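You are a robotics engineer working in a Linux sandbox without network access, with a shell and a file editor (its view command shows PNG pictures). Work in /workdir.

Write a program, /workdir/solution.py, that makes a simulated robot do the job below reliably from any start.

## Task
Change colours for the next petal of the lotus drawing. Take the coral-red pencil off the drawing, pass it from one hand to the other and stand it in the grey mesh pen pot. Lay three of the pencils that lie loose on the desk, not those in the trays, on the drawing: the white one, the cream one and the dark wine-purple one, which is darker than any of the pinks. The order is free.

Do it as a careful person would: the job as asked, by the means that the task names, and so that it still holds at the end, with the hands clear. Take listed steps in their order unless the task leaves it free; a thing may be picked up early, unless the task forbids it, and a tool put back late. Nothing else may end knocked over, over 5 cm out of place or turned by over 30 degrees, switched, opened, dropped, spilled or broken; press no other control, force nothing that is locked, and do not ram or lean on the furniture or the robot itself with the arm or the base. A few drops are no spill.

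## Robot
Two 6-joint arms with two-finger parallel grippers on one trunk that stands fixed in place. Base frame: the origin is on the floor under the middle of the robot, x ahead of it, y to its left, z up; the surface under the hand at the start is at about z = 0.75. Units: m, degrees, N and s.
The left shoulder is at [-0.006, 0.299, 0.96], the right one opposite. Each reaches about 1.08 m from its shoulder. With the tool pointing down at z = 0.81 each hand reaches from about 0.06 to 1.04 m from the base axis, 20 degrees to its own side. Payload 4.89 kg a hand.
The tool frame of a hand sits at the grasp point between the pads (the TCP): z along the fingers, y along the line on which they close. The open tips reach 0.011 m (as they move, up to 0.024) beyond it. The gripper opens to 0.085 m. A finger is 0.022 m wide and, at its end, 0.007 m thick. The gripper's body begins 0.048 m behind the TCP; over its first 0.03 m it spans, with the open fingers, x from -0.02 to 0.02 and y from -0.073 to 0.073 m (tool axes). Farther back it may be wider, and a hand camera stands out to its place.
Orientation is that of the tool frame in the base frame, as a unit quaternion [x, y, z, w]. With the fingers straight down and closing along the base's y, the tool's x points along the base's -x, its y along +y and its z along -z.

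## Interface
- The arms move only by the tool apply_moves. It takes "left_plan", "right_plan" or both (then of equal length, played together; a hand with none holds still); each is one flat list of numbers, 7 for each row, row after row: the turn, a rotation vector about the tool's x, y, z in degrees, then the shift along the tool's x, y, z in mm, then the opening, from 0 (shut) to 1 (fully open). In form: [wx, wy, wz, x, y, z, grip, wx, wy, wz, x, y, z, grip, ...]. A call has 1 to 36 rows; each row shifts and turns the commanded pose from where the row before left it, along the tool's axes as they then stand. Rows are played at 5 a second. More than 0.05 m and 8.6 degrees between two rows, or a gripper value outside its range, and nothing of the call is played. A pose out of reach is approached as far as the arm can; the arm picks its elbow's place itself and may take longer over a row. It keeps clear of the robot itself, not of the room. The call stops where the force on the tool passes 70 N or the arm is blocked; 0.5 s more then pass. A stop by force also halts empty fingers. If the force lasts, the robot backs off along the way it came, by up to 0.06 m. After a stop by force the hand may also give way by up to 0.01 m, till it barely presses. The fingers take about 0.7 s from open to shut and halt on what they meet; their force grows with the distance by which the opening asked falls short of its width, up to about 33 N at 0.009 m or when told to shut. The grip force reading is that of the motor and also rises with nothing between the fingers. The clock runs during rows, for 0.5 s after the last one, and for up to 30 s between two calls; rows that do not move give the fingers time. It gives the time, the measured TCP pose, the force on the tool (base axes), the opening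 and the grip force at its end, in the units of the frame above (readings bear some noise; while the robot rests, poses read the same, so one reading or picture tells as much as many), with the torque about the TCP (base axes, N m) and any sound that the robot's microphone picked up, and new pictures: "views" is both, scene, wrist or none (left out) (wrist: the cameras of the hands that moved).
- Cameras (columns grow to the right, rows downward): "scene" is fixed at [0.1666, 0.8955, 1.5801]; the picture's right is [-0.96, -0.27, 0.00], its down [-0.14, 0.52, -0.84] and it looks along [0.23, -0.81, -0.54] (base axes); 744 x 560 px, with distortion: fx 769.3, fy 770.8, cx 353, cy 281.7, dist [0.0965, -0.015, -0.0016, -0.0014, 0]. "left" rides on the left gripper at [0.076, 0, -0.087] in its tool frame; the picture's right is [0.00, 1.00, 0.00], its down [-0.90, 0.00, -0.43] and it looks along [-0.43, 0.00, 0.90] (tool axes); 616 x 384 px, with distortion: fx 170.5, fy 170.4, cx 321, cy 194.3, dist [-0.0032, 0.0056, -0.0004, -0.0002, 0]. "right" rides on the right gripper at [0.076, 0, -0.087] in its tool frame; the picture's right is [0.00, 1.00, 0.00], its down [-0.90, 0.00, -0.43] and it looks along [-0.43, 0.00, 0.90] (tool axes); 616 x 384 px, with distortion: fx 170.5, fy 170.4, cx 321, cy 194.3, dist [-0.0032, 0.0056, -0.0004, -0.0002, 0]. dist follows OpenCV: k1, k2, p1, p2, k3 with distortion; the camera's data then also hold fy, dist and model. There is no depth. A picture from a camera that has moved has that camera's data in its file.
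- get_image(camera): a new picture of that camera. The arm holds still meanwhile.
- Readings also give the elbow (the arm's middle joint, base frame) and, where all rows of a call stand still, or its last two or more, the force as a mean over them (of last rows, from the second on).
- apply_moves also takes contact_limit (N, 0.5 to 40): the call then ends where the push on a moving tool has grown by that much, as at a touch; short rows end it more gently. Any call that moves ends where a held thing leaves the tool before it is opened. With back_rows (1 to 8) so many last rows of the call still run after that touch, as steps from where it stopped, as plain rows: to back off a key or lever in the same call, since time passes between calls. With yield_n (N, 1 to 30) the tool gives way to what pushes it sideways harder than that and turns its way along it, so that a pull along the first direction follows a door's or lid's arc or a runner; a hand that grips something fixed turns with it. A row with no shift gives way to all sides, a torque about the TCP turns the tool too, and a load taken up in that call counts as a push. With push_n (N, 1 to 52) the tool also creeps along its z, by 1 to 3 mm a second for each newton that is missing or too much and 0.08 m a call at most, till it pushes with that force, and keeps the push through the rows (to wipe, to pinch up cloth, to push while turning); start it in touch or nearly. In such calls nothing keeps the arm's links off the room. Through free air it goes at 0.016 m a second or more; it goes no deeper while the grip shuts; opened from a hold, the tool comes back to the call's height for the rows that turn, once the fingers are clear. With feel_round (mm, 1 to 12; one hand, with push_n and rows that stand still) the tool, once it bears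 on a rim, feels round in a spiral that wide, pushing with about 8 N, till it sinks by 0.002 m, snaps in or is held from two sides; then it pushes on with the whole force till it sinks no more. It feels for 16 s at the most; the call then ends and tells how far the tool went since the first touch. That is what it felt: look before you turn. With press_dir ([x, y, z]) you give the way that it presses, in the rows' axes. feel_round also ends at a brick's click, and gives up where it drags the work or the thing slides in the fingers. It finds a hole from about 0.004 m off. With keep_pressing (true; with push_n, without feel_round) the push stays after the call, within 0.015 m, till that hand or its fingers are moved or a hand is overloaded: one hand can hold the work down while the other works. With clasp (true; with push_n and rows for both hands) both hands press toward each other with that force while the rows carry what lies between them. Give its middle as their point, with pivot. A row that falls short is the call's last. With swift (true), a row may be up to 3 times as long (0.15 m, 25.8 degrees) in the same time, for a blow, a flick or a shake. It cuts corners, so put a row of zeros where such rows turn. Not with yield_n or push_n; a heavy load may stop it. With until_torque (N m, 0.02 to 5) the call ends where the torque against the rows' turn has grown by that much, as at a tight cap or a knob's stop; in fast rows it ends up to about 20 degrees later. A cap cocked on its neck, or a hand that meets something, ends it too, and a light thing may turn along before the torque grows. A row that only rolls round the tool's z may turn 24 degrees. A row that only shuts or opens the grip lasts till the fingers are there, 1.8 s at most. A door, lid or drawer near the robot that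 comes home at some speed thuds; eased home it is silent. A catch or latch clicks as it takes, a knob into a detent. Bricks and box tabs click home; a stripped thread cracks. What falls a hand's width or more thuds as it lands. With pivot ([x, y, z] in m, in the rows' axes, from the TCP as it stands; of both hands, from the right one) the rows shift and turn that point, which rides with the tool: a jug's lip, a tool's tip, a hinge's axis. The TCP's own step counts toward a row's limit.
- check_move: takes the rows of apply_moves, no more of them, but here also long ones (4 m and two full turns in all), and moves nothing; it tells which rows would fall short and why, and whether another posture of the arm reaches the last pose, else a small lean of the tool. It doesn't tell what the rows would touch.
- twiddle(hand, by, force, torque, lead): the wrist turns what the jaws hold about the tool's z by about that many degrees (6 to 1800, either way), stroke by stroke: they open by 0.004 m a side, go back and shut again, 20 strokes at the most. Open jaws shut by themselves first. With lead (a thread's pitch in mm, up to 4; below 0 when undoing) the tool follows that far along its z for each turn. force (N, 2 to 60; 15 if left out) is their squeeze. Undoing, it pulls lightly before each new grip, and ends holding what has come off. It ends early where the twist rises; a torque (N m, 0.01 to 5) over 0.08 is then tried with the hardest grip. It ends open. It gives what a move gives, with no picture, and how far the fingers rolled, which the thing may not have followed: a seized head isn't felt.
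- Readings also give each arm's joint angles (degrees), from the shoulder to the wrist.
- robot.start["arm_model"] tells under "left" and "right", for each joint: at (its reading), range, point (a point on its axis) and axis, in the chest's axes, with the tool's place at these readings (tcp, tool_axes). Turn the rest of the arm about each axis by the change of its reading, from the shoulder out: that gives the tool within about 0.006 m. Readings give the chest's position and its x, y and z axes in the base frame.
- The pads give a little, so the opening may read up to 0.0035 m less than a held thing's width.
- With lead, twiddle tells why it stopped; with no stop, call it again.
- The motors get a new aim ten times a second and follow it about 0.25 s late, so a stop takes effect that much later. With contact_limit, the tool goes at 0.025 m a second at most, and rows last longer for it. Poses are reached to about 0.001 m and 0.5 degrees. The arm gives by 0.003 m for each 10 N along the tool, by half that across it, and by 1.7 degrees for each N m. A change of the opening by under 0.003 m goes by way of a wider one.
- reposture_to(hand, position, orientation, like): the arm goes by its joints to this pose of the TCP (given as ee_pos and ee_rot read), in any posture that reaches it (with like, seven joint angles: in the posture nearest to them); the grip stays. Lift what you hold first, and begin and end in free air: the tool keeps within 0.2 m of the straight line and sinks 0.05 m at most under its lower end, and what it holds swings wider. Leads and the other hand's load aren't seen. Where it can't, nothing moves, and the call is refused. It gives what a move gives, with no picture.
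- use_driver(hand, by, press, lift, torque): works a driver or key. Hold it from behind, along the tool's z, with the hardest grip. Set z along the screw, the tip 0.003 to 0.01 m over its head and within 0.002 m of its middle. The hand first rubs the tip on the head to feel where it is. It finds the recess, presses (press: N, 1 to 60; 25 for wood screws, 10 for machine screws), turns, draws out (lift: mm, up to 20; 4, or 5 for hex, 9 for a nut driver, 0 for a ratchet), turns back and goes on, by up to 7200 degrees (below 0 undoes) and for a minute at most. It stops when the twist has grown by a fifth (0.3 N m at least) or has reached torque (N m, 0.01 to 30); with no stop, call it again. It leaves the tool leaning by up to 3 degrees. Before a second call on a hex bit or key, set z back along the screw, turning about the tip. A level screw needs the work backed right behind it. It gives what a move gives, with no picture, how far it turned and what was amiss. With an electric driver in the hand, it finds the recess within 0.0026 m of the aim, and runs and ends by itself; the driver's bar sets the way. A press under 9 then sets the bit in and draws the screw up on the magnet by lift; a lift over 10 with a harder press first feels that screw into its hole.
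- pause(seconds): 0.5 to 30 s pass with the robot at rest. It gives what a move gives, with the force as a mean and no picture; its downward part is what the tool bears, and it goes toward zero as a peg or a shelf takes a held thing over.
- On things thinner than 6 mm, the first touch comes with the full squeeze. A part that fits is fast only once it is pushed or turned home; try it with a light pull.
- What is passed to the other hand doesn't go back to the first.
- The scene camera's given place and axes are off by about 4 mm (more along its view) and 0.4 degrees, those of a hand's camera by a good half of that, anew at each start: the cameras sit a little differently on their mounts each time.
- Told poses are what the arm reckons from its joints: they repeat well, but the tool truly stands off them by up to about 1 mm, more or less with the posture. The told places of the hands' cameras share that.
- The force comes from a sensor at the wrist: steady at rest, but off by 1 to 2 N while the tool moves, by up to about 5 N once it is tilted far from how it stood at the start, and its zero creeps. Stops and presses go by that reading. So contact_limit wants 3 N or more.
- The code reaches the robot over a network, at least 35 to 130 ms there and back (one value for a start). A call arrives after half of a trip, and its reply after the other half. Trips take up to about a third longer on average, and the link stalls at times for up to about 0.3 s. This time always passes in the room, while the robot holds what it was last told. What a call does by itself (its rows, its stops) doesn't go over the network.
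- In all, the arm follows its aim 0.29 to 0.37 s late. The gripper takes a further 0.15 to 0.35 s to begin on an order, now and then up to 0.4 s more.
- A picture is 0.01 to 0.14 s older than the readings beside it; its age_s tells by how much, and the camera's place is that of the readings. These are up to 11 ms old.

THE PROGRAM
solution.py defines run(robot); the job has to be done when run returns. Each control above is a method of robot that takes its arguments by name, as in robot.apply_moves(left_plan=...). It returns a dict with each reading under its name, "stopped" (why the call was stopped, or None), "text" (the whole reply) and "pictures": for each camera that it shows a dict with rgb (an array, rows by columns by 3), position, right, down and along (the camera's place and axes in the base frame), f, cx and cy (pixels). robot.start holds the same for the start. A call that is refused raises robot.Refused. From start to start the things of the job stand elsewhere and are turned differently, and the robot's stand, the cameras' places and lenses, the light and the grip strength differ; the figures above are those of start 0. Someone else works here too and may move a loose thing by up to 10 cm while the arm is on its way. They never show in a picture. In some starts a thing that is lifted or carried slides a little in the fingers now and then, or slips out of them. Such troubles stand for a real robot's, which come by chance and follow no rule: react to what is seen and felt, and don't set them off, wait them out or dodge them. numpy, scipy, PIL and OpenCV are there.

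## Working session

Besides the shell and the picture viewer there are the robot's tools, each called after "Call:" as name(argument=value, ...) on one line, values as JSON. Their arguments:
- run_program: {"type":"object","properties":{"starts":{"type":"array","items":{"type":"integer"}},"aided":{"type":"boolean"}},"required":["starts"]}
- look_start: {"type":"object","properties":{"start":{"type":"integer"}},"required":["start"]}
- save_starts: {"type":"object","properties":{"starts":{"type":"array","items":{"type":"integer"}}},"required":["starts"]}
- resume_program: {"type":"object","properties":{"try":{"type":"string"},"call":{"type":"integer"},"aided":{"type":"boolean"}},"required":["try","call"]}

Start 0 reads:
clock: 0.0
left_ee_pos: [0.4728, 0.0414, 1.139]
left_ee_rot: [0.0, 1.0, 0.0, 0.0]
left_contact_force: [0.0, 0.0, 0.0]
left_moment: [0.0, 0.0, 0.0]
left_grip_width: 0.0852
left_gripper_force: 0.1
left_joint angles: [28.7, 7.0, 0.0, 83.1, 90.1, 90.0, 28.7]
left_elbow: [0.1021, 0.389, 1.3819]
right_ee_pos: [0.6184, -0.4096, 1.0989]
right_ee_rot: [-0.001, 1.0, 0.0, 0.001]
right_contact_force: [0.0, 0.0, 0.0]
right_moment: [0.0, 0.0, 0.0]
right_grip_width: 0.0852
right_gripper_force: 0.1
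right_joint angles: [-12.9, 7.0, 0.0, 89.0, 96.0, 90.0, -12.9]
right_elbow: [0.1119, -0.425, 1.3819]
chest position: [-0.0001, -0.0, 0.9601]
chest axes: [[1.0, 0.0, 0.0], [0.0, 1.0, 0.0], [0.0, 0.0, 1.0]]
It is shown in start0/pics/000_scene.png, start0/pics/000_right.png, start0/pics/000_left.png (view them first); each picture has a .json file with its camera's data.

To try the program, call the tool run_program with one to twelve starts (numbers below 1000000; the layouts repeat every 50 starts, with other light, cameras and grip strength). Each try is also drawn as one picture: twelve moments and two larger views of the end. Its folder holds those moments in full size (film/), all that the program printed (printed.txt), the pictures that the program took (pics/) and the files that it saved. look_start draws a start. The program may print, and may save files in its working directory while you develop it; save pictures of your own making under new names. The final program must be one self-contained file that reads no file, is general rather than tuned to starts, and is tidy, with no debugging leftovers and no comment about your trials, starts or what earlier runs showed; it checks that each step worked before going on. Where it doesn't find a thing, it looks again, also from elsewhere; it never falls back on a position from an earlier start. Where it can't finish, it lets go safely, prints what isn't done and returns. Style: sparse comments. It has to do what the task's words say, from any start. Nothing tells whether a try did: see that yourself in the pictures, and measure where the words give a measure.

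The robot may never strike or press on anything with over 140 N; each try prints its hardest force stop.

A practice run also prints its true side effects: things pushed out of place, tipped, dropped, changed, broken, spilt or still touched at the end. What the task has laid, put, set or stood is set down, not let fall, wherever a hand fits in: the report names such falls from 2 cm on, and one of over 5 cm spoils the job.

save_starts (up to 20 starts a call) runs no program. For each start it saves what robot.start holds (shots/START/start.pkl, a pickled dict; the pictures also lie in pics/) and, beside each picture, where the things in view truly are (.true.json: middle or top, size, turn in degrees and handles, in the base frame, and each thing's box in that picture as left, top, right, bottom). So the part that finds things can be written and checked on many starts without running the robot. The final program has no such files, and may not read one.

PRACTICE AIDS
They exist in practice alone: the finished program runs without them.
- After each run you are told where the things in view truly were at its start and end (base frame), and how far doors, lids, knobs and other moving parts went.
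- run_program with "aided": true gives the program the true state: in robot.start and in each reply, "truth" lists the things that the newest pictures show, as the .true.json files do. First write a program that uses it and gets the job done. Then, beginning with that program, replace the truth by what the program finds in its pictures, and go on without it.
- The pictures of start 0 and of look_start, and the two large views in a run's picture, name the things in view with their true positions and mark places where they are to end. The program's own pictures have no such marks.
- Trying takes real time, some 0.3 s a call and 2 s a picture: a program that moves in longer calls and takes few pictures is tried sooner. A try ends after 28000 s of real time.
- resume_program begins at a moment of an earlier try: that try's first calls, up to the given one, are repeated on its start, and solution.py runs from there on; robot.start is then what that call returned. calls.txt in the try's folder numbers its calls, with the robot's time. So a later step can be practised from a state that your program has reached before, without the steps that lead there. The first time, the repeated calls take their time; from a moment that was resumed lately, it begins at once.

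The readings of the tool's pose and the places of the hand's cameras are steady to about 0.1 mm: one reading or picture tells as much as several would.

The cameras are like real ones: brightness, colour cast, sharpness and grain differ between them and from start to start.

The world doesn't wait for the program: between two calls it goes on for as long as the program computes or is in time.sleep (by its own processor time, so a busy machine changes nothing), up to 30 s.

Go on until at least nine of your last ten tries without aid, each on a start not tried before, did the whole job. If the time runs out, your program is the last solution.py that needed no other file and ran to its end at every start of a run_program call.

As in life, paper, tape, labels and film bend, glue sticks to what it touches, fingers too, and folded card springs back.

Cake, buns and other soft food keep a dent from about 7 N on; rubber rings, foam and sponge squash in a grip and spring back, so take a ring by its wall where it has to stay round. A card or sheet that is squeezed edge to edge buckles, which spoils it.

```bash
cd /workdir; ls -laR . | head -50; cat start0/pics/*.json; nproc; free -g; python3 -V
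```

```text
.:
total 16
drwxr-xr-x  4 agent agent 4096 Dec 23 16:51 .
drwxr-xr-x 22 root  root  4096 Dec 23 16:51 ..
drwxr-xr-x  2 agent agent 4096 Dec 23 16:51 pics
drwxr-xr-x  3 agent agent 4096 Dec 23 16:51 start0

./pics:
total 8
drwxr-xr-x 2 agent agent 4096 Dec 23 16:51 .
drwxr-xr-x 4 agent agent 4096 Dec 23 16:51 ..

./start0:
total 12
drwxr-xr-x 3 agent agent 4096 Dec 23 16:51 .
drwxr-xr-x 4 agent agent 4096 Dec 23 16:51 ..
drwxr-xr-x 2 agent agent 4096 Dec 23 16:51 pics

./start0/pics:
total 1272
drwxr-xr-x 2 agent agent   4096 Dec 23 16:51 .
drwxr-xr-x 3 agent agent   4096 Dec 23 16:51 ..
-rw-r--r-- 1 agent agent    273 Jan  1  1970 000_left.json
-rw-r--r-- 1 agent agent 325485 Jan  1  1970 000_left.png
-rw-r--r-- 1 agent agent    276 Jan  1  1970 000_right.json
-rw-r--r-- 1 agent agent 344353 Jan  1  1970 000_right.png
-rw-r--r-- 1 agent agent    277 Jan  1  1970 000_scene.json
-rw-r--r-- 1 agent agent 605291 Jan  1  1970 000_scene.png
{"position": [0.3972, 0.0414, 1.2263], "right": [-0.0, 1.0, 0.0005], "down": [0.9027, -0.0002, 0.4303], "along": [0.4303, 0.0004, -0.9027], "f": 170.5, "cx": 321.0, "cy": 194.3, "fy": 170.4, "dist": [-0.0032, 0.0056, -0.0004, -0.0002, 0], "model": "radial", "age_s": 0.036}{"position": [0.5427, -0.4104, 1.1866], "right": [-0.0018, 1.0, 0.0009], "down": [0.9024, 0.0012, 0.4309], "along": [0.4309, 0.0016, -0.9024], "f": 170.5, "cx": 321.0, "cy": 194.3, "fy": 170.4, "dist": [-0.0032, 0.0056, -0.0004, -0.0002, 0], "model": "radial", "age_s": 0.025}{"position": [0.1666, 0.8955, 1.5801], "right": [-0.9634, -0.2679, 0.0], "down": [-0.1437, 0.5169, -0.8439], "along": [0.2261, -0.8131, -0.5365], "f": 769.3, "cx": 353.0, "cy": 281.7, "fy": 770.8, "dist": [0.0965, -0.015, -0.0016, -0.0014, 0], "model": "radial", "age_s": 0.08}2
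               total        used        free      shared  buff/cache   available
Mem:               3           0           3           0           0           3
Swap:              0           0           0
Python 3.13.15
```

View /workdir/start0/pics/000_scene.png

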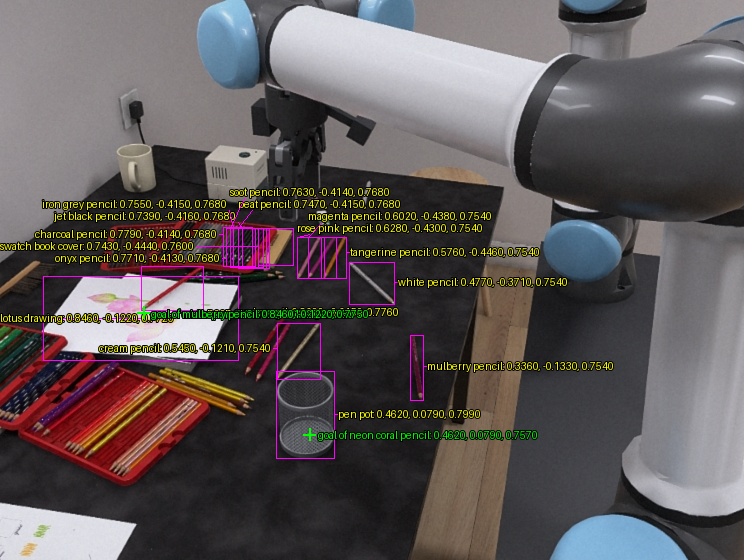

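View /workdir/start0/pics/000_right.png

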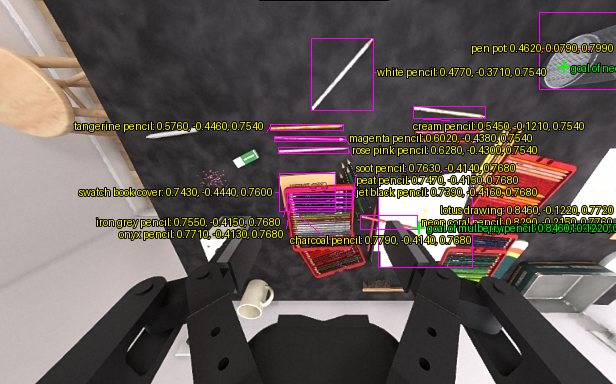

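View /workdir/start0/pics/000_left.png

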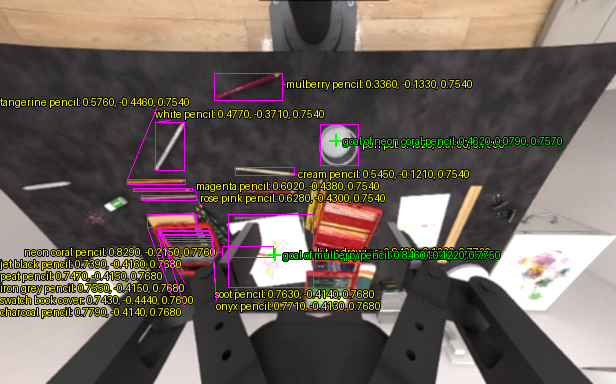

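Call:
save_starts(starts=[0,1,2,3,4,5,6,7,8,9,10,11,12,13,14,15,16,17,18,19])

```text
shots/0: start.pkl, pics/000_scene.true.json, pics/000_right.true.json, pics/000_left.true.json
shots/1: start.pkl, pics/000_scene.true.json, pics/000_right.true.json, pics/000_left.true.json
shots/2: start.pkl, pics/000_scene.true.json, pics/000_right.true.json, pics/000_left.true.json
shots/3: start.pkl, pics/000_scene.true.json, pics/000_right.true.json, pics/000_left.true.json
shots/4: start.pkl, pics/000_scene.true.json, pics/000_right.true.json, pics/000_left.true.json
shots/5: start.pkl, pics/000_scene.true.json, pics/000_right.true.json, pics/000_left.true.json
shots/6: start.pkl, pics/000_scene.true.json, pics/000_right.true.json, pics/000_left.true.json
shots/7: start.pkl, pics/000_scene.true.json, pics/000_right.true.json, pics/000_left.true.json
shots/8: start.pkl, pics/000_scene.true.json, pics/000_right.true.json, pics/000_left.true.json
shots/9: start.pkl, pics/000_scene.true.json, pics/000_right.true.json, pics/000_left.true.json
shots/10: start.pkl, pics/000_scene.true.json, pics/000_right.true.json, pics/000_left.true.json
shots/11: start.pkl, pics/000_scene.true.json, pics/000_right.true.json, pics/000_left.true.json
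shots/12: start.pkl, pics/000_scene.true.json, pics/000_right.true.json, pics/000_left.true.json
shots/13: start.pkl, pics/000_scene.true.json, pics/000_right.true.json, pics/000_left.true.json
shots/14: start.pkl, pics/000_scene.true.json, pics/000_right.true.json, pics/000_left.true.json
shots/15: start.pkl, pics/000_scene.true.json, pics/000_right.true.json, pics/000_left.true.json
shots/16: start.pkl, pics/000_scene.true.json, pics/000_right.true.json, pics/000_left.true.json
shots/17: start.pkl, pics/000_scene.true.json, pics/000_right.true.json, pics/000_left.true.json
shots/18: start.pkl, pics/000_scene.true.json, pics/000_right.true.json, pics/000_left.true.json
shots/19: start.pkl, pics/000_scene.true.json, pics/000_right.true.json, pics/000_left.true.json
```

```bash
cd /workdir; ls -R shots/0; cat shots/0/pics/000_scene.true.json; echo; python3 -c "
import pickle
d=pickle.load(open('shots/0/start.pkl','rb'))
for k,v in d.items():
    if k=='pictures':
        for c,p in v.items(): print(c,{a:(b if a!='rgb' else b.shape) for a,b in p.items()})
    else: print(k,repr(v))
"
```

```text
shots/0:
pics
start.pkl

shots/0/pics:
000_left.json
000_left.png
000_left.true.json
000_right.json
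000_right.png
000_right.true.json
000_scene.json
000_scene.png
000_scene.true.json
{"time_s": 0.0, "things": [{"name": "neon coral pencil", "centre": [0.829, -0.215, 0.776], "size": [0.171, 0.008, 0.008], "yaw": -104.0, "tilt": 0, "foot_top_z": [0.772, 0.78], "box": [141, 266, 203, 310]}, {"name": "pen pot", "centre": [0.462, 0.079, 0.799], "size": [0.08, 0.08, 0.098], "yaw": 179.0, "tilt": 0, "foot_top_z": [0.75, 0.848], "box": [276, 371, 334, 458]}, {"name": "white pencil", "centre": [0.477, -0.371, 0.754], "size": [0.172, 0.008, 0.008], "yaw": -45.0, "tilt": 0, "foot_top_z": [0.75, 0.758], "box": [349, 262, 394, 304]}, {"name": "lotus drawing", "centre": [0.846, -0.122, 0.772], "corners": [[1.016, -0.209, 0.772], [0.976, 0.018, 0.772], [0.676, -0.034, 0.772], [0.716, -0.262, 0.772]], "top_z": 0.772, "own_corners": [[0.676, -0.034, 0.772], [0.716, -0.262, 0.772], [1.016, -0.209, 0.772], [0.976, 0.018, 0.772]], "lies_open": 1.0, "box": [43, 276, 238, 360]}, {"name": "cream pencil", "centre": [0.545, -0.121, 0.754], "size": [0.168, 0.008, 0.008], "yaw": -96.0, "tilt": 0, "foot_top_z": [0.75, 0.758], "box": [277, 323, 320, 379]}, {"name": "mulberry pencil", "centre": [0.336, -0.133, 0.754], "size": [0.173, 0.008, 0.008], "yaw": -73.0, "tilt": 0, "foot_top_z": [0.75, 0.758], "box": [410, 335, 423, 400]}, {"name": "rose pink pencil", "centre": [0.628, -0.43, 0.754], "size": [0.171, 0.008, 0.008], "yaw": -87.0, "tilt": 0, "foot_top_z": [0.75, 0.758], "box": [297, 237, 321, 278]}, {"name": "magenta pencil", "centre": [0.602, -0.438, 0.754], "size": [0.171, 0.008, 0.008], "yaw": -91.0, "tilt": 0, "foot_top_z": [0.75, 0.758], "box": [308, 237, 336, 278]}, {"name": "tangerine pencil", "centre": [0.576, -0.446, 0.754], "size": [0.171, 0.008, 0.008], "yaw": -88.0, "tilt": 0, "foot_top_z":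 [0.75, 0.758], "box": [324, 237, 346, 278]}, {"name": "jet black pencil", "centre": [0.739, -0.416, 0.768], "size": [0.173, 0.008, 0.008], "yaw": 93.0, "tilt": 0, "foot_top_z": [0.764, 0.772], "box": [242, 228, 269, 268]}, {"name": "peat pencil", "centre": [0.747, -0.415, 0.768], "size": [0.172, 0.008, 0.008], "yaw": 93.0, "tilt": 0, "foot_top_z": [0.764, 0.772], "box": [238, 228, 266, 268]}, {"name": "iron grey pencil", "centre": [0.755, -0.415, 0.768], "size": [0.174, 0.008, 0.008], "yaw": 93.0, "tilt": 0, "foot_top_z": [0.764, 0.772], "box": [233, 228, 263, 267]}, {"name": "soot pencil", "centre": [0.763, -0.414, 0.768], "size": [0.172, 0.008, 0.008], "yaw": 93.0, "tilt": 0, "foot_top_z": [0.764, 0.772], "box": [230, 228, 258, 267]}, {"name": "swatch book cover", "centre": [0.743, -0.444, 0.76], "handles": [[0.691, -0.448, 0.76]], "moves": "turns", "axis": [-0.07, 1.0, 0.0], "pivot": [0.796, -0.44, 0.759], "now": -0.0, "shut_open": [0.0, 185.0], "box": [258, 228, 293, 265]}, {"name": "onyx pencil", "centre": [0.771, -0.413, 0.768], "size": [0.171, 0.008, 0.008], "yaw": 93.0, "tilt": 0, "foot_top_z": [0.764, 0.772], "box": [226, 228, 255, 266]}, {"name": "charcoal pencil", "centre": [0.779, -0.414, 0.768], "size": [0.173, 0.008, 0.008], "yaw": 93.0, "tilt": 0, "foot_top_z": [0.764, 0.772], "box": [223, 227, 252, 266]}]}
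stopped None
text 'clock: 0.0\nleft_ee_pos: [0.4728, 0.0414, 1.139]\nleft_ee_rot: [0.0, 1.0, 0.0, 0.0]\nleft_contact_force: [0.0, 0.0, 0.0]\nleft_moment: [0.0, 0.0, 0.0]\nleft_grip_width: 0.0852\nleft_gripper_force: 0.1\nleft_joint angles: [28.7, 7.0, 0.0, 83.1, 90.1, 90.0, 28.7]\nleft_elbow: [0.1021, 0.389, 1.3819]\nright_ee_pos: [0.6184, -0.4096, 1.0989]\nright_ee_rot: [-0.001, 1.0, 0.0, 0.001]\nright_contact_force: [0.0, 0.0, 0.0]\nright_moment: [0.0, 0.0, 0.0]\nright_grip_width: 0.0852\nright_gripper_force: 0.1\nright_joint angles: [-12.9, 7.0, 0.0, 89.0, 96.0, 90.0, -12.9]\nright_elbow: [0.1119, -0.425, 1.3819]\nchest position: [-0.0001, -0.0, 0.9601]\nchest axes: [[1.0, 0.0, 0.0], [0.0, 1.0, 0.0], [0.0, 0.0, 1.0]]'
clock 0.0
left_ee_pos [0.4728, 0.0414, 1.139]
left_ee_rot [0.0, 1.0, 0.0, 0.0]
left_contact_force [0.0, 0.0, 0.0]
left_moment [0.0, 0.0, 0.0]
left_grip_width 0.0852
left_gripper_force 0.1
left_joint angles [28.7, 7.0, 0.0, 83.1, 90.1, 90.0, 28.7]
left_elbow [0.1021, 0.389, 1.3819]
right_ee_pos [0.6184, -0.4096, 1.0989]
right_ee_rot [-0.001, 1.0, 0.0, 0.001]
right_contact_force [0.0, 0.0, 0.0]
right_moment [0.0, 0.0, 0.0]
right_grip_width 0.0852
right_gripper_force 0.1
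right_joint angles [-12.9, 7.0, 0.0, 89.0, 96.0, 90.0, -12.9]
right_elbow [0.1119, -0.425, 1.3819]
chest position [-0.0001, -0.0, 0.9601]
chest axes [[1.0, 0.0, 0.0], [0.0, 1.0, 0.0], [0.0, 0.0, 1.0]]
scene {'position': array([0.1666, 0.8955, 1.5801]), 'right': array([-0.9634, -0.2679,  0.    ]), 'down': array([-0.1437,  0.5169, -0.8439]), 'along': array([ 0.2261, -0.8131, -0.5365]), 'f': 769.3, 'cx': 353.0, 'cy': 281.7, 'fy': 770.8, 'dist': array([ 0.0965, -0.015 , -0.0016, -0.0014,  0.    ]), 'model': 'radial', 'age_s': 0.08, 'rgb': (560, 744, 3)}
right {'position': array([ 0.5427, -0.4104,  1.1866]), 'right': array([-1.8e-03,  1.0e+00,  9.0e-04]), 'down': array([0.9024, 0.0012, 0.4309]), 'along': array([ 0.4309,  0.0016, -0.9024]), 'f': 170.5, 'cx': 321.0, 'cy': 194.3, 'fy': 170.4, 'dist': array([-0.0032,  0.0056, -0.0004, -0.0002,  0.    ]), 'model': 'radial', 'age_s': 0.025, 'rgb': (384, 616, 3)}
left {'position': array([0.3972, 0.0414, 1.2263]), 'right': array([-0.e+00,  1.e+00,  5.e-04]), 'down': array([ 9.027e-01, -2.000e-04,  4.303e-01]), 'along': array([ 4.303e-01,  4.000e-04, -9.027e-01]), 'f': 170.5, 'cx': 321.0, 'cy': 194.3, 'fy': 170.4, 'dist': array([-0.0032,  0.0056, -0.0004, -0.0002,  0.    ]), 'model': 'radial', 'age_s': 0.036, 'rgb': (384, 616, 3)}
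arm_model {'left': {'at': [28.7, 7.02, 0.0, 83.09, 90.14, 90.03, 28.66], 'range': [[-170.0, 170.0], [-95.0, 112.0], [0.0, 0.0], [2.0, 164.0], [-66.0, 273.0], [-170.0, 170.0], [-175.0, 175.0]], 'point': [[0.06, 0.42, 0.0], [-0.0063, 0.299, 0.0], [-0.0063, 0.299, 0.0], [0.1022, 0.3889, 0.4218], [0.4461, 0.2007, 0.4211], [0.3851, 0.0893, 0.4211], [0.4729, 0.0413, 0.3211]], 'axis': [[0.0, 0.0, -1.0], [0.4802, 0.8772, 0.0], [0.0, 0.0, 0.0], [0.4802, 0.8772, 0.0], [-0.4802, -0.8772, 0.0], [0.8772, -0.4802, 0.0005], [-0.0006, -0.0002, 1.0]], 'slides': [False, False, False, False, False, False, False], 'tcp': [0.4729, 0.0413, 0.1791], 'tool_axes': [[-1.0, 0.0008, -0.0006], [0.0008, 1.0, 0.0002], [0.0006, 0.0002, -1.0]]}, 'right': {'at': [-12.86, 7.02, 0.0, 88.96, 96.05, 89.95, -12.91], 'range': [[-170.0, 170.0], [-95.0, 112.0], [0.0, 0.0], [2.0, 164.0], [-66.0, 273.0], [-170.0, 170.0], [-175.0, 175.0]], 'point': [[0.06, -0.42, 0.0], [0.0907, -0.2855, 0.0], [0.0907, -0.2855, 0.0], [0.1122, -0.4247, 0.4218], [0.4923, -0.5115, 0.381], [0.5205, -0.3877, 0.381], [0.6182, -0.4099, 0.2811]], 'axis': [[0.0, 0.0, 1.0], [0.2226, 0.9749, 0.0], [0.0, 0.0, 0.0], [0.2226, 0.9749, 0.0], [-0.2226, -0.9749, 0.0], [-0.9749, 0.2226, -0.0012], [0.0014, 0.0005, -1.0]], 'slides': [False, False, False, False, False, False, False], 'tcp': [0.6184, -0.4098, 0.1391], 'tool_axes': [[-1.0, -0.0009, -0.0014], [-0.0009, 1.0, 0.0005], [0.0014, 0.0005, -1.0]]}}
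```

View /workdir/shots/0/pics/000_scene.png

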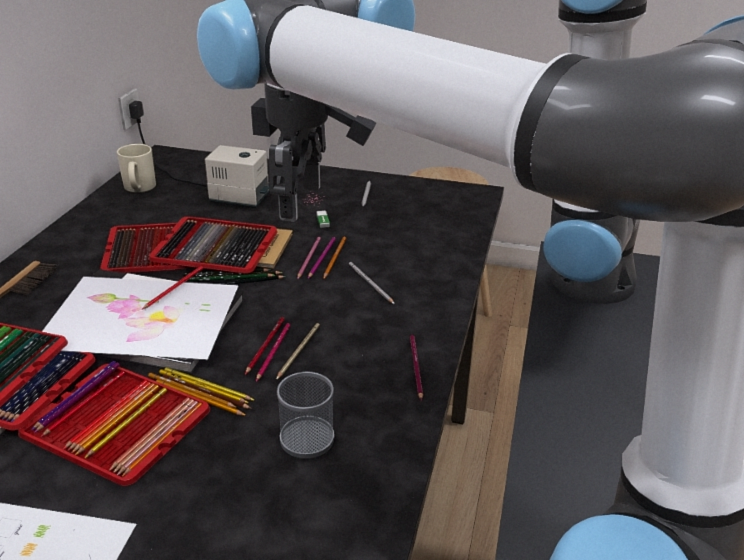

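```bash
cd /workdir; mkdir -p tmp; cat > tmp/mont.py <<'E'
import sys,cv2,numpy as np
def mont(files,cols,out,scale=1.0):
    ims=[cv2.imread(f) for f in files]
    h=max(i.shape[0] for i in ims);w=max(i.shape[1] for i in ims)
    rows=(len(ims)+cols-1)//cols
    M=np.zeros((rows*h,cols*w,3),np.uint8)
    for k,i in enumerate(ims):
        M[k//cols*h:k//cols*h+i.shape[0],k%cols*w:k%cols*w+i.shape[1]]=i
    if scale!=1: M=cv2.resize(M,None,fx=scale,fy=scale,interpolation=cv2.INTER_AREA if scale<1 else cv2.INTER_CUBIC)
    cv2.imwrite(out,M)
if __name__=='__main__':
    mont(sys.argv[4:],int(sys.argv[1]),sys.argv[3],float(sys.argv[2]))
E
python3 tmp/mont.py 3 0.85 tmp/m.png shots/{1,2,3,4,5,6}/pics/000_scene.png
python3 - <<'E'
import json,pickle
for s in range(20):
    T={}
    for c in ['scene','left','right']:
        for t in json.load(open(f'shots/{s}/pics/000_{c}.true.json'))['things']: T[t['name']]=t
    d=pickle.load(open(f'shots/{s}/start.pkl','rb'))
    print(s,d['left_ee_pos'],d['right_ee_pos'],d['scene']['position'],d['chest position'])
    print('   ',' | '.join(f"{n.split()[0]} {T[n]['centre']} {T[n].get('yaw')}" for n in ['neon coral pencil','pen pot','white pencil','cream pencil','mulberry pencil','lotus drawing'] if n in T))
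    if s<2: print(list(T))
E
```

```text
Traceback (most recent call last):
  File "<stdin>", line 7, in <module>
KeyError: 'scene'
```

View /workdir/tmp/m.png

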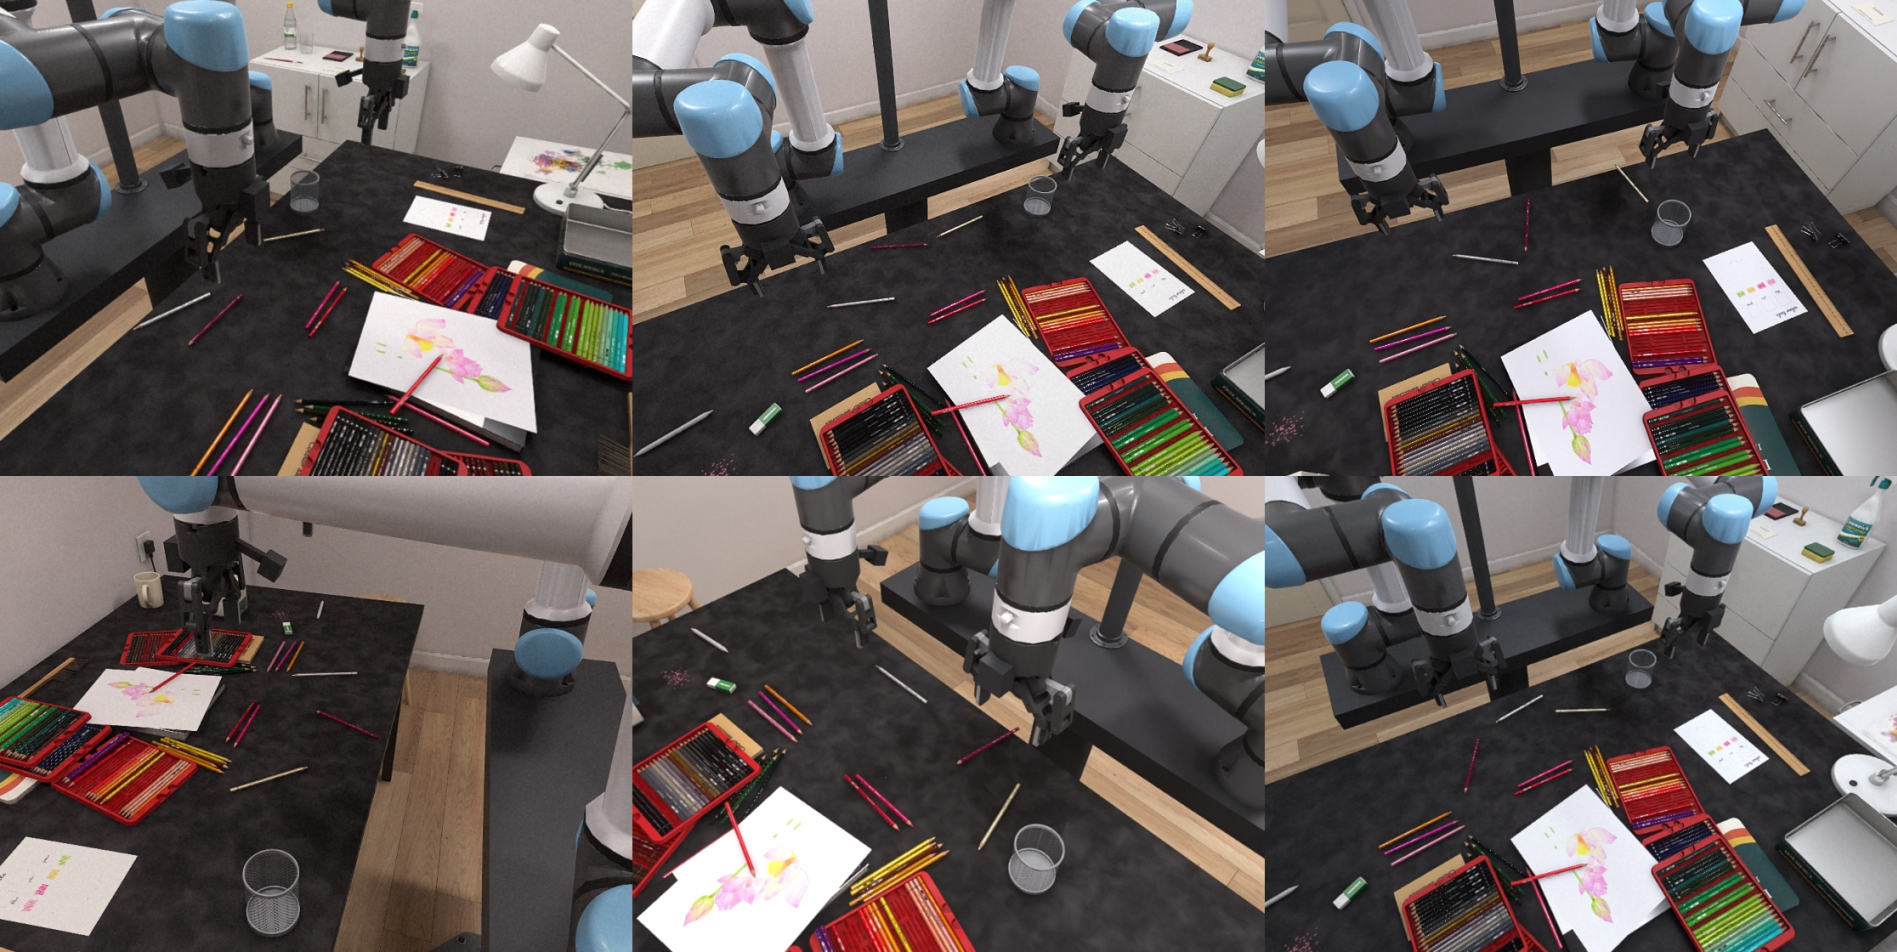

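```bash
cd /workdir; python3 - <<'E'
import json,pickle
for s in range(20):
    T={}
    for c in ['scene','left','right']:
        for t in json.load(open(f'shots/{s}/pics/000_{c}.true.json'))['things']: T[t['name']]=t
    d=pickle.load(open(f'shots/{s}/start.pkl','rb'))
    if s==0: print(list(d))
    print(s,d['left_ee_pos'],d['right_ee_pos'],d['pictures']['scene']['position'],d['chest position'],d['chest axes'][0], d['pictures']['left']['f'],d['pictures']['left']['rgb'].shape, d['pictures']['scene']['f'],d['pictures']['scene']['rgb'].shape)
    print('   ',' | '.join(f"{n.split()[0]} {T[n]['centre']} {T[n].get('yaw')}" for n in ['neon coral pencil','pen pot','white pencil','cream pencil','mulberry pencil','lotus drawing','magenta pencil'] if n in T))
    if s<2: print(list(T))
E
```

```text
['stopped', 'text', 'clock', 'left_ee_pos', 'left_ee_rot', 'left_contact_force', 'left_moment', 'left_grip_width', 'left_gripper_force', 'left_joint angles', 'left_elbow', 'right_ee_pos', 'right_ee_rot', 'right_contact_force', 'right_moment', 'right_grip_width', 'right_gripper_force', 'right_joint angles', 'right_elbow', 'chest position', 'chest axes', 'pictures', 'arm_model']
0 [0.4728, 0.0414, 1.139] [0.6184, -0.4096, 1.0989] [0.1666 0.8955 1.5801] [-0.0001, -0.0, 0.9601] [1.0, 0.0, 0.0] 170.5 (384, 616, 3) 769.3 (560, 744, 3)
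    neon [0.829, -0.215, 0.776] -104.0 | pen [0.462, 0.079, 0.799] 179.0 | white [0.477, -0.371, 0.754] -45.0 | cream [0.545, -0.121, 0.754] -96.0 | mulberry [0.336, -0.133, 0.754] -73.0 | lotus [0.846, -0.122, 0.772] None | magenta [0.602, -0.438, 0.754] -91.0
['neon coral pencil', 'pen pot', 'white pencil', 'lotus drawing', 'cream pencil', 'mulberry pencil', 'rose pink pencil', 'magenta pencil', 'tangerine pencil', 'jet black pencil', 'peat pencil', 'iron grey pencil', 'soot pencil', 'swatch book cover', 'onyx pencil', 'charcoal pencil']
1 [0.5782, 0.1298, 1.06] [0.5761, -0.3758, 1.0749] [ 0.8918 -0.7406  1.4571] [-0.0, 0.0, 0.9599] [1.0, -0.0002, 0.0] 170.5 (384, 616, 3) 527.4 (560, 744, 3)
    neon [0.829, -0.215, 0.776] -104.0 | pen [0.356, 0.22, 0.799] 148.0 | white [0.316, -0.284, 0.754] 66.0 | cream [0.404, 0.081, 0.754] -133.0 | mulberry [0.41, -0.258, 0.754] 87.0 | lotus [0.846, -0.122, 0.772] None | magenta [0.602, -0.438, 0.754] -91.0
['neon coral pencil', 'pen pot', 'white pencil', 'lotus drawing', 'cream pencil', 'mulberry pencil', 'pumpkin pencil', 'blush pencil', 'peach pencil', 'salmon pencil', 'magenta pencil', 'tangerine pencil', 'amber pencil', 'rose pink pencil', 'burnt umber pencil', 'yellow ochre pencil']
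2 [0.5982, 0.1848, 1.0843] [0.6373, -0.4544, 1.1272] [ 1.0947 -0.435   1.63  ] [-0.0, 0.0002, 0.9601] [1.0, -0.0002, 0.0] 170.5 (384, 616, 3) 477.9 (560, 744, 3)
    neon [0.829, -0.215, 0.776] -104.0 | pen [0.385, 0.294, 0.799] 101.0 | white [0.47, -0.33, 0.754] 71.0 | cream [0.347, 0.034, 0.754] 95.0 | mulberry [0.336, -0.163, 0.754] -113.0 | lotus [0.846, -0.122, 0.772] None
3 [0.5769, 0.1815, 1.0635] [0.5725, -0.3396, 1.0671] [ 1.0806 -0.2206  1.7091] [0.0001, 0.0, 0.9598] [1.0, -0.0002, 0.0] 170.5 (384, 616, 3) 500.7 (560, 744, 3)
    neon [0.879, -0.215, 0.776] -104.0 | pen [0.579, 0.237, 0.799] -4.0 | white [0.501, -0.24, 0.754] 63.0 | cream [0.385, 0.216, 0.754] 12.0 | mulberry [0.433, -0.109, 0.754] 161.0 | lotus [0.896, -0.122, 0.772] None | magenta [0.652, -0.438, 0.754] -91.0
4 [0.5812, 0.1923, 1.1494] [0.6096, -0.3822, 1.1298] [0.2813 0.7836 1.4759] [-0.0002, -0.0001, 0.9601] [1.0, -0.0002, 0.0] 170.5 (384, 616, 3) 615.8 (560, 744, 3)
    neon [0.929, -0.215, 0.776] -104.0 | pen [0.471, 0.327, 0.799] -107.0 | white [0.573, -0.375, 0.754] -160.0 | cream [0.576, 0.047, 0.754] 41.0 | mulberry [0.472, -0.177, 0.754] 159.0 | lotus [0.946, -0.122, 0.772] None | magenta [0.702, -0.438, 0.754] -91.0
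5 [0.535, 0.1673, 1.1526] [0.527, -0.1917, 1.0744] [0.9109 0.4066 1.6533] [0.0001, 0.0001, 0.96] [1.0, 0.0, 0.0] 170.5 (384, 616, 3) 626.9 (560, 744, 3)
    neon [0.829, -0.165, 0.776] -104.0 | pen [0.494, 0.238, 0.799] 72.0 | white [0.349, -0.269, 0.754] 91.0 | cream [0.45, 0.126, 0.754] -167.0 | mulberry [0.34, -0.002, 0.754] 170.0 | lotus [0.846, -0.072, 0.772] None | magenta [0.602, -0.388, 0.754] -91.0
6 [0.616, 0.2467, 1.0707] [0.5922, -0.2463, 1.151] [ 1.0888 -0.3139  1.6518] [0.0, -0.0002, 0.96] [1.0, -0.0002, 0.0] 170.5 (384, 616, 3) 452.9 (560, 744, 3)
    neon [0.829, -0.215, 0.776] -104.0 | pen [0.415, 0.314, 0.799] -105.0 | white [0.344, -0.076, 0.754] 100.0 | cream [0.443, 0.091, 0.754] -116.0 | mulberry [0.467, -0.272, 0.754] 149.0 | lotus [0.846, -0.122, 0.772] None
7 [0.5575, 0.055, 1.0746] [0.5243, -0.3248, 1.1671] [ 0.9621 -0.5389  1.7946] [0.0, 0.0001, 0.9601] [1.0, -0.0002, 0.0] 170.5 (384, 616, 3) 463.1 (560, 744, 3)
    neon [0.879, -0.265, 0.776] -104.0 | pen [0.386, 0.179, 0.799] -109.0 | white [0.429, -0.456, 0.754] -66.0 | cream [0.506, -0.04, 0.754] -95.0 | mulberry [0.42, -0.009, 0.754] 54.0 | lotus [0.896, -0.172, 0.772] None
8 [0.5687, 0.2787, 1.1663] [0.6582, -0.2793, 1.0779] [0.9896 0.5492 1.6799] [0.0001, 0.0001, 0.96] [1.0, -0.0002, 0.0] 170.5 (384, 616, 3) 593.9 (560, 744, 3)
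    neon [0.879, -0.165, 0.776] -104.0 | pen [0.514, 0.376, 0.799] -175.0 | white [0.541, -0.214, 0.754] -66.0 | cream [0.461, 0.136, 0.754] 65.0 | mulberry [0.342, -0.161, 0.754] -98.0 | lotus [0.896, -0.072, 0.772] None | magenta [0.652, -0.388, 0.754] -91.0
9 [0.5365, 0.1621, 1.0717] [0.6476, -0.4157, 1.1273] [0.3847 0.8957 1.4536] [0.0, 0.0, 0.9602] [1.0, 0.0, 0.0] 170.5 (384, 616, 3) 711.1 (560, 744, 3)
    neon [0.829, -0.265, 0.776] -104.0 | pen [0.536, 0.382, 0.799] 37.0 | white [0.322, -0.232, 0.754] -144.0 | cream [0.34, 0.028, 0.754] -111.0 | mulberry [0.488, -0.212, 0.754] -63.0 | lotus [0.846, -0.172, 0.772] None
10 [0.5527, 0.0904, 1.1187] [0.5483, -0.3827, 1.1363] [0.6331 0.7573 1.4295] [0.0001, 0.0001, 0.9602] [1.0, -0.0002, 0.0] 170.5 (384, 616, 3) 705.0 (560, 744, 3)
    neon [0.879, -0.215, 0.776] -104.0 | pen [0.586, 0.271, 0.799] -52.0 | white [0.519, -0.35, 0.754] -117.0 | cream [0.402, -0.017, 0.754] -76.0 | mulberry [0.397, -0.3, 0.754] -124.0 | lotus [0.896, -0.122, 0.772] None | magenta [0.652, -0.438, 0.754] -91.0
11 [0.4867, 0.278, 1.149] [0.5229, -0.2014, 1.1627] [0.9834 0.9485 1.8493] [0.0001, -0.0, 0.9602] [1.0, -0.0002, 0.0] 170.5 (384, 616, 3) 769.3 (560, 744, 3)
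    neon [0.879, -0.165, 0.776] -104.0 | pen [0.564, 0.492, 0.799] -148.0 | white [0.514, -0.334, 0.754] -66.0 | cream [0.538, 0.137, 0.754] 126.0 | mulberry [0.376, 0.035, 0.754] 62.0 | lotus [0.896, -0.072, 0.772] None
12 [0.5436, 0.1368, 1.1241] [0.6055, -0.3673, 1.0606] [1.1252 0.3324 1.6877] [0.0, 0.0001, 0.9598] [1.0, -0.0002, 0.0] 170.5 (384, 616, 3) 567.2 (560, 744, 3)
    neon [0.879, -0.265, 0.776] -104.0 | pen [0.612, 0.364, 0.799] 115.0 | white [0.468, -0.319, 0.754] 70.0 | cream [0.496, 0.031, 0.754] 45.0 | mulberry [0.53, -0.327, 0.754] 93.0 | lotus [0.896, -0.172, 0.772] None | magenta [0.652, -0.488, 0.754] -91.0
13 [0.5286, 0.1867, 1.0867] [0.5984, -0.3503, 1.1334] [1.1394 0.5381 1.6295] [0.0, -0.0001, 0.9601] [1.0, 0.0, 0.0] 170.5 (384, 616, 3) 531.0 (560, 744, 3)
    neon [0.929, -0.265, 0.776] -104.0 | pen [0.458, 0.381, 0.799] -48.0 | white [0.577, -0.354, 0.754] -94.0 | cream [0.595, 0.068, 0.754] 19.0 | mulberry [0.45, -0.061, 0.754] -74.0 | lotus [0.946, -0.172, 0.772] None | magenta [0.702, -0.488, 0.754] -91.0
14 [0.6227, 0.2207, 1.112] [0.5041, -0.2458, 1.1566] [1.0725 0.3532 1.7998] [0.0001, -0.0001, 0.96] [1.0, -0.0002, 0.0] 170.5 (384, 616, 3) 609.1 (560, 744, 3)
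    neon [0.879, -0.215, 0.776] -104.0 | pen [0.487, 0.454, 0.799] -3.0 | white [0.348, -0.22, 0.754] -100.0 | cream [0.447, 0.201, 0.754] 19.0 | mulberry [0.508, -0.125, 0.754] -41.0 | lotus [0.896, -0.122, 0.772] None
15 [0.5352, 0.1673, 1.1632] [0.558, -0.3965, 1.1114] [0.722  0.7799 1.5272] [-0.0001, 0.0, 0.96] [1.0, -0.0002, 0.0] 170.5 (384, 616, 3) 562.3 (560, 744, 3)
    neon [0.879, -0.215, 0.776] -104.0 | pen [0.436, 0.317, 0.799] -117.0 | white [0.522, -0.415, 0.754] 165.0 | cream [0.513, 0.011, 0.754] 173.0 | mulberry [0.457, -0.199, 0.754] 158.0 | lotus [0.896, -0.122, 0.772] None | magenta [0.652, -0.438, 0.754] -91.0
16 [0.4623, 0.1066, 1.1637] [0.6242, -0.4511, 1.145] [0.9085 0.793  1.8187] [-0.0001, 0.0, 0.9601] [1.0, -0.0002, 0.0] 170.5 (384, 616, 3) 769.3 (560, 744, 3)
    neon [0.829, -0.265, 0.776] -104.0 | pen [0.444, 0.187, 0.799] -60.0 | white [0.517, -0.337, 0.754] 113.0 | cream [0.53, 0.088, 0.754] -4.0 | mulberry [0.44, -0.147, 0.754] -4.0 | lotus [0.846, -0.172, 0.772] None | magenta [0.602, -0.488, 0.754] -91.0
17 [0.5422, 0.1416, 1.137] [0.4734, -0.2996, 1.1339] [1.0527 0.5144 1.7306] [0.0, 0.0001, 0.96] [1.0, -0.0002, 0.0] 170.5 (384, 616, 3) 531.9 (560, 744, 3)
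    neon [0.929, -0.215, 0.776] -104.0 | pen [0.462, 0.399, 0.799] -65.0 | white [0.458, -0.374, 0.754] 140.0 | cream [0.762, -0.123, 0.754] -96.0 | mulberry [0.446, -0.157, 0.754] 47.0 | lotus [0.946, -0.122, 0.772] None
18 [0.5488, 0.2368, 1.1294] [0.5418, -0.2703, 1.0946] [1.0626 0.4236 1.5951] [0.0003, -0.0, 0.9601] [1.0, -0.0002, 0.0] 170.5 (384, 616, 3) 599.7 (560, 744, 3)
    neon [0.829, -0.165, 0.776] -104.0 | pen [0.454, 0.332, 0.799] -68.0 | white [0.409, -0.324, 0.754] -58.0 | cream [0.476, 0.097, 0.754] 121.0 | mulberry [0.406, -0.11, 0.754] 67.0 | lotus [0.846, -0.072, 0.772] None | magenta [0.602, -0.388, 0.754] -91.0
19 [0.624, 0.191, 1.0713] [0.5754, -0.3233, 1.1298] [1.1479 0.0705 1.7026] [-0.0, 0.0, 0.9598] [1.0, -0.0002, 0.0] 170.5 (384, 616, 3) 657.9 (560, 744, 3)
    neon [0.929, -0.265, 0.776] -104.0 | pen [0.581, 0.111, 0.799] -8.0 | white [0.515, -0.339, 0.754] 13.0 | cream [0.617, -0.06, 0.754] -83.0 | mulberry [0.45, 0.009, 0.754] -21.0 | lotus [0.946, -0.172, 0.772] None
```

```bash
cd /workdir; python3 tmp/mont.py 2 1.3 tmp/m.png shots/{17,19,13,12}/pics/000_scene.png; python3 tmp/mont.py 3 1 tmp/m2.png shots/{17,19,13}/pics/000_left.png shots/{17,19,13}/pics/000_right.png shots/{1,2,3}/pics/000_left.png shots/{1,2,3}/pics/000_right.png
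```

```text
(no output)
```

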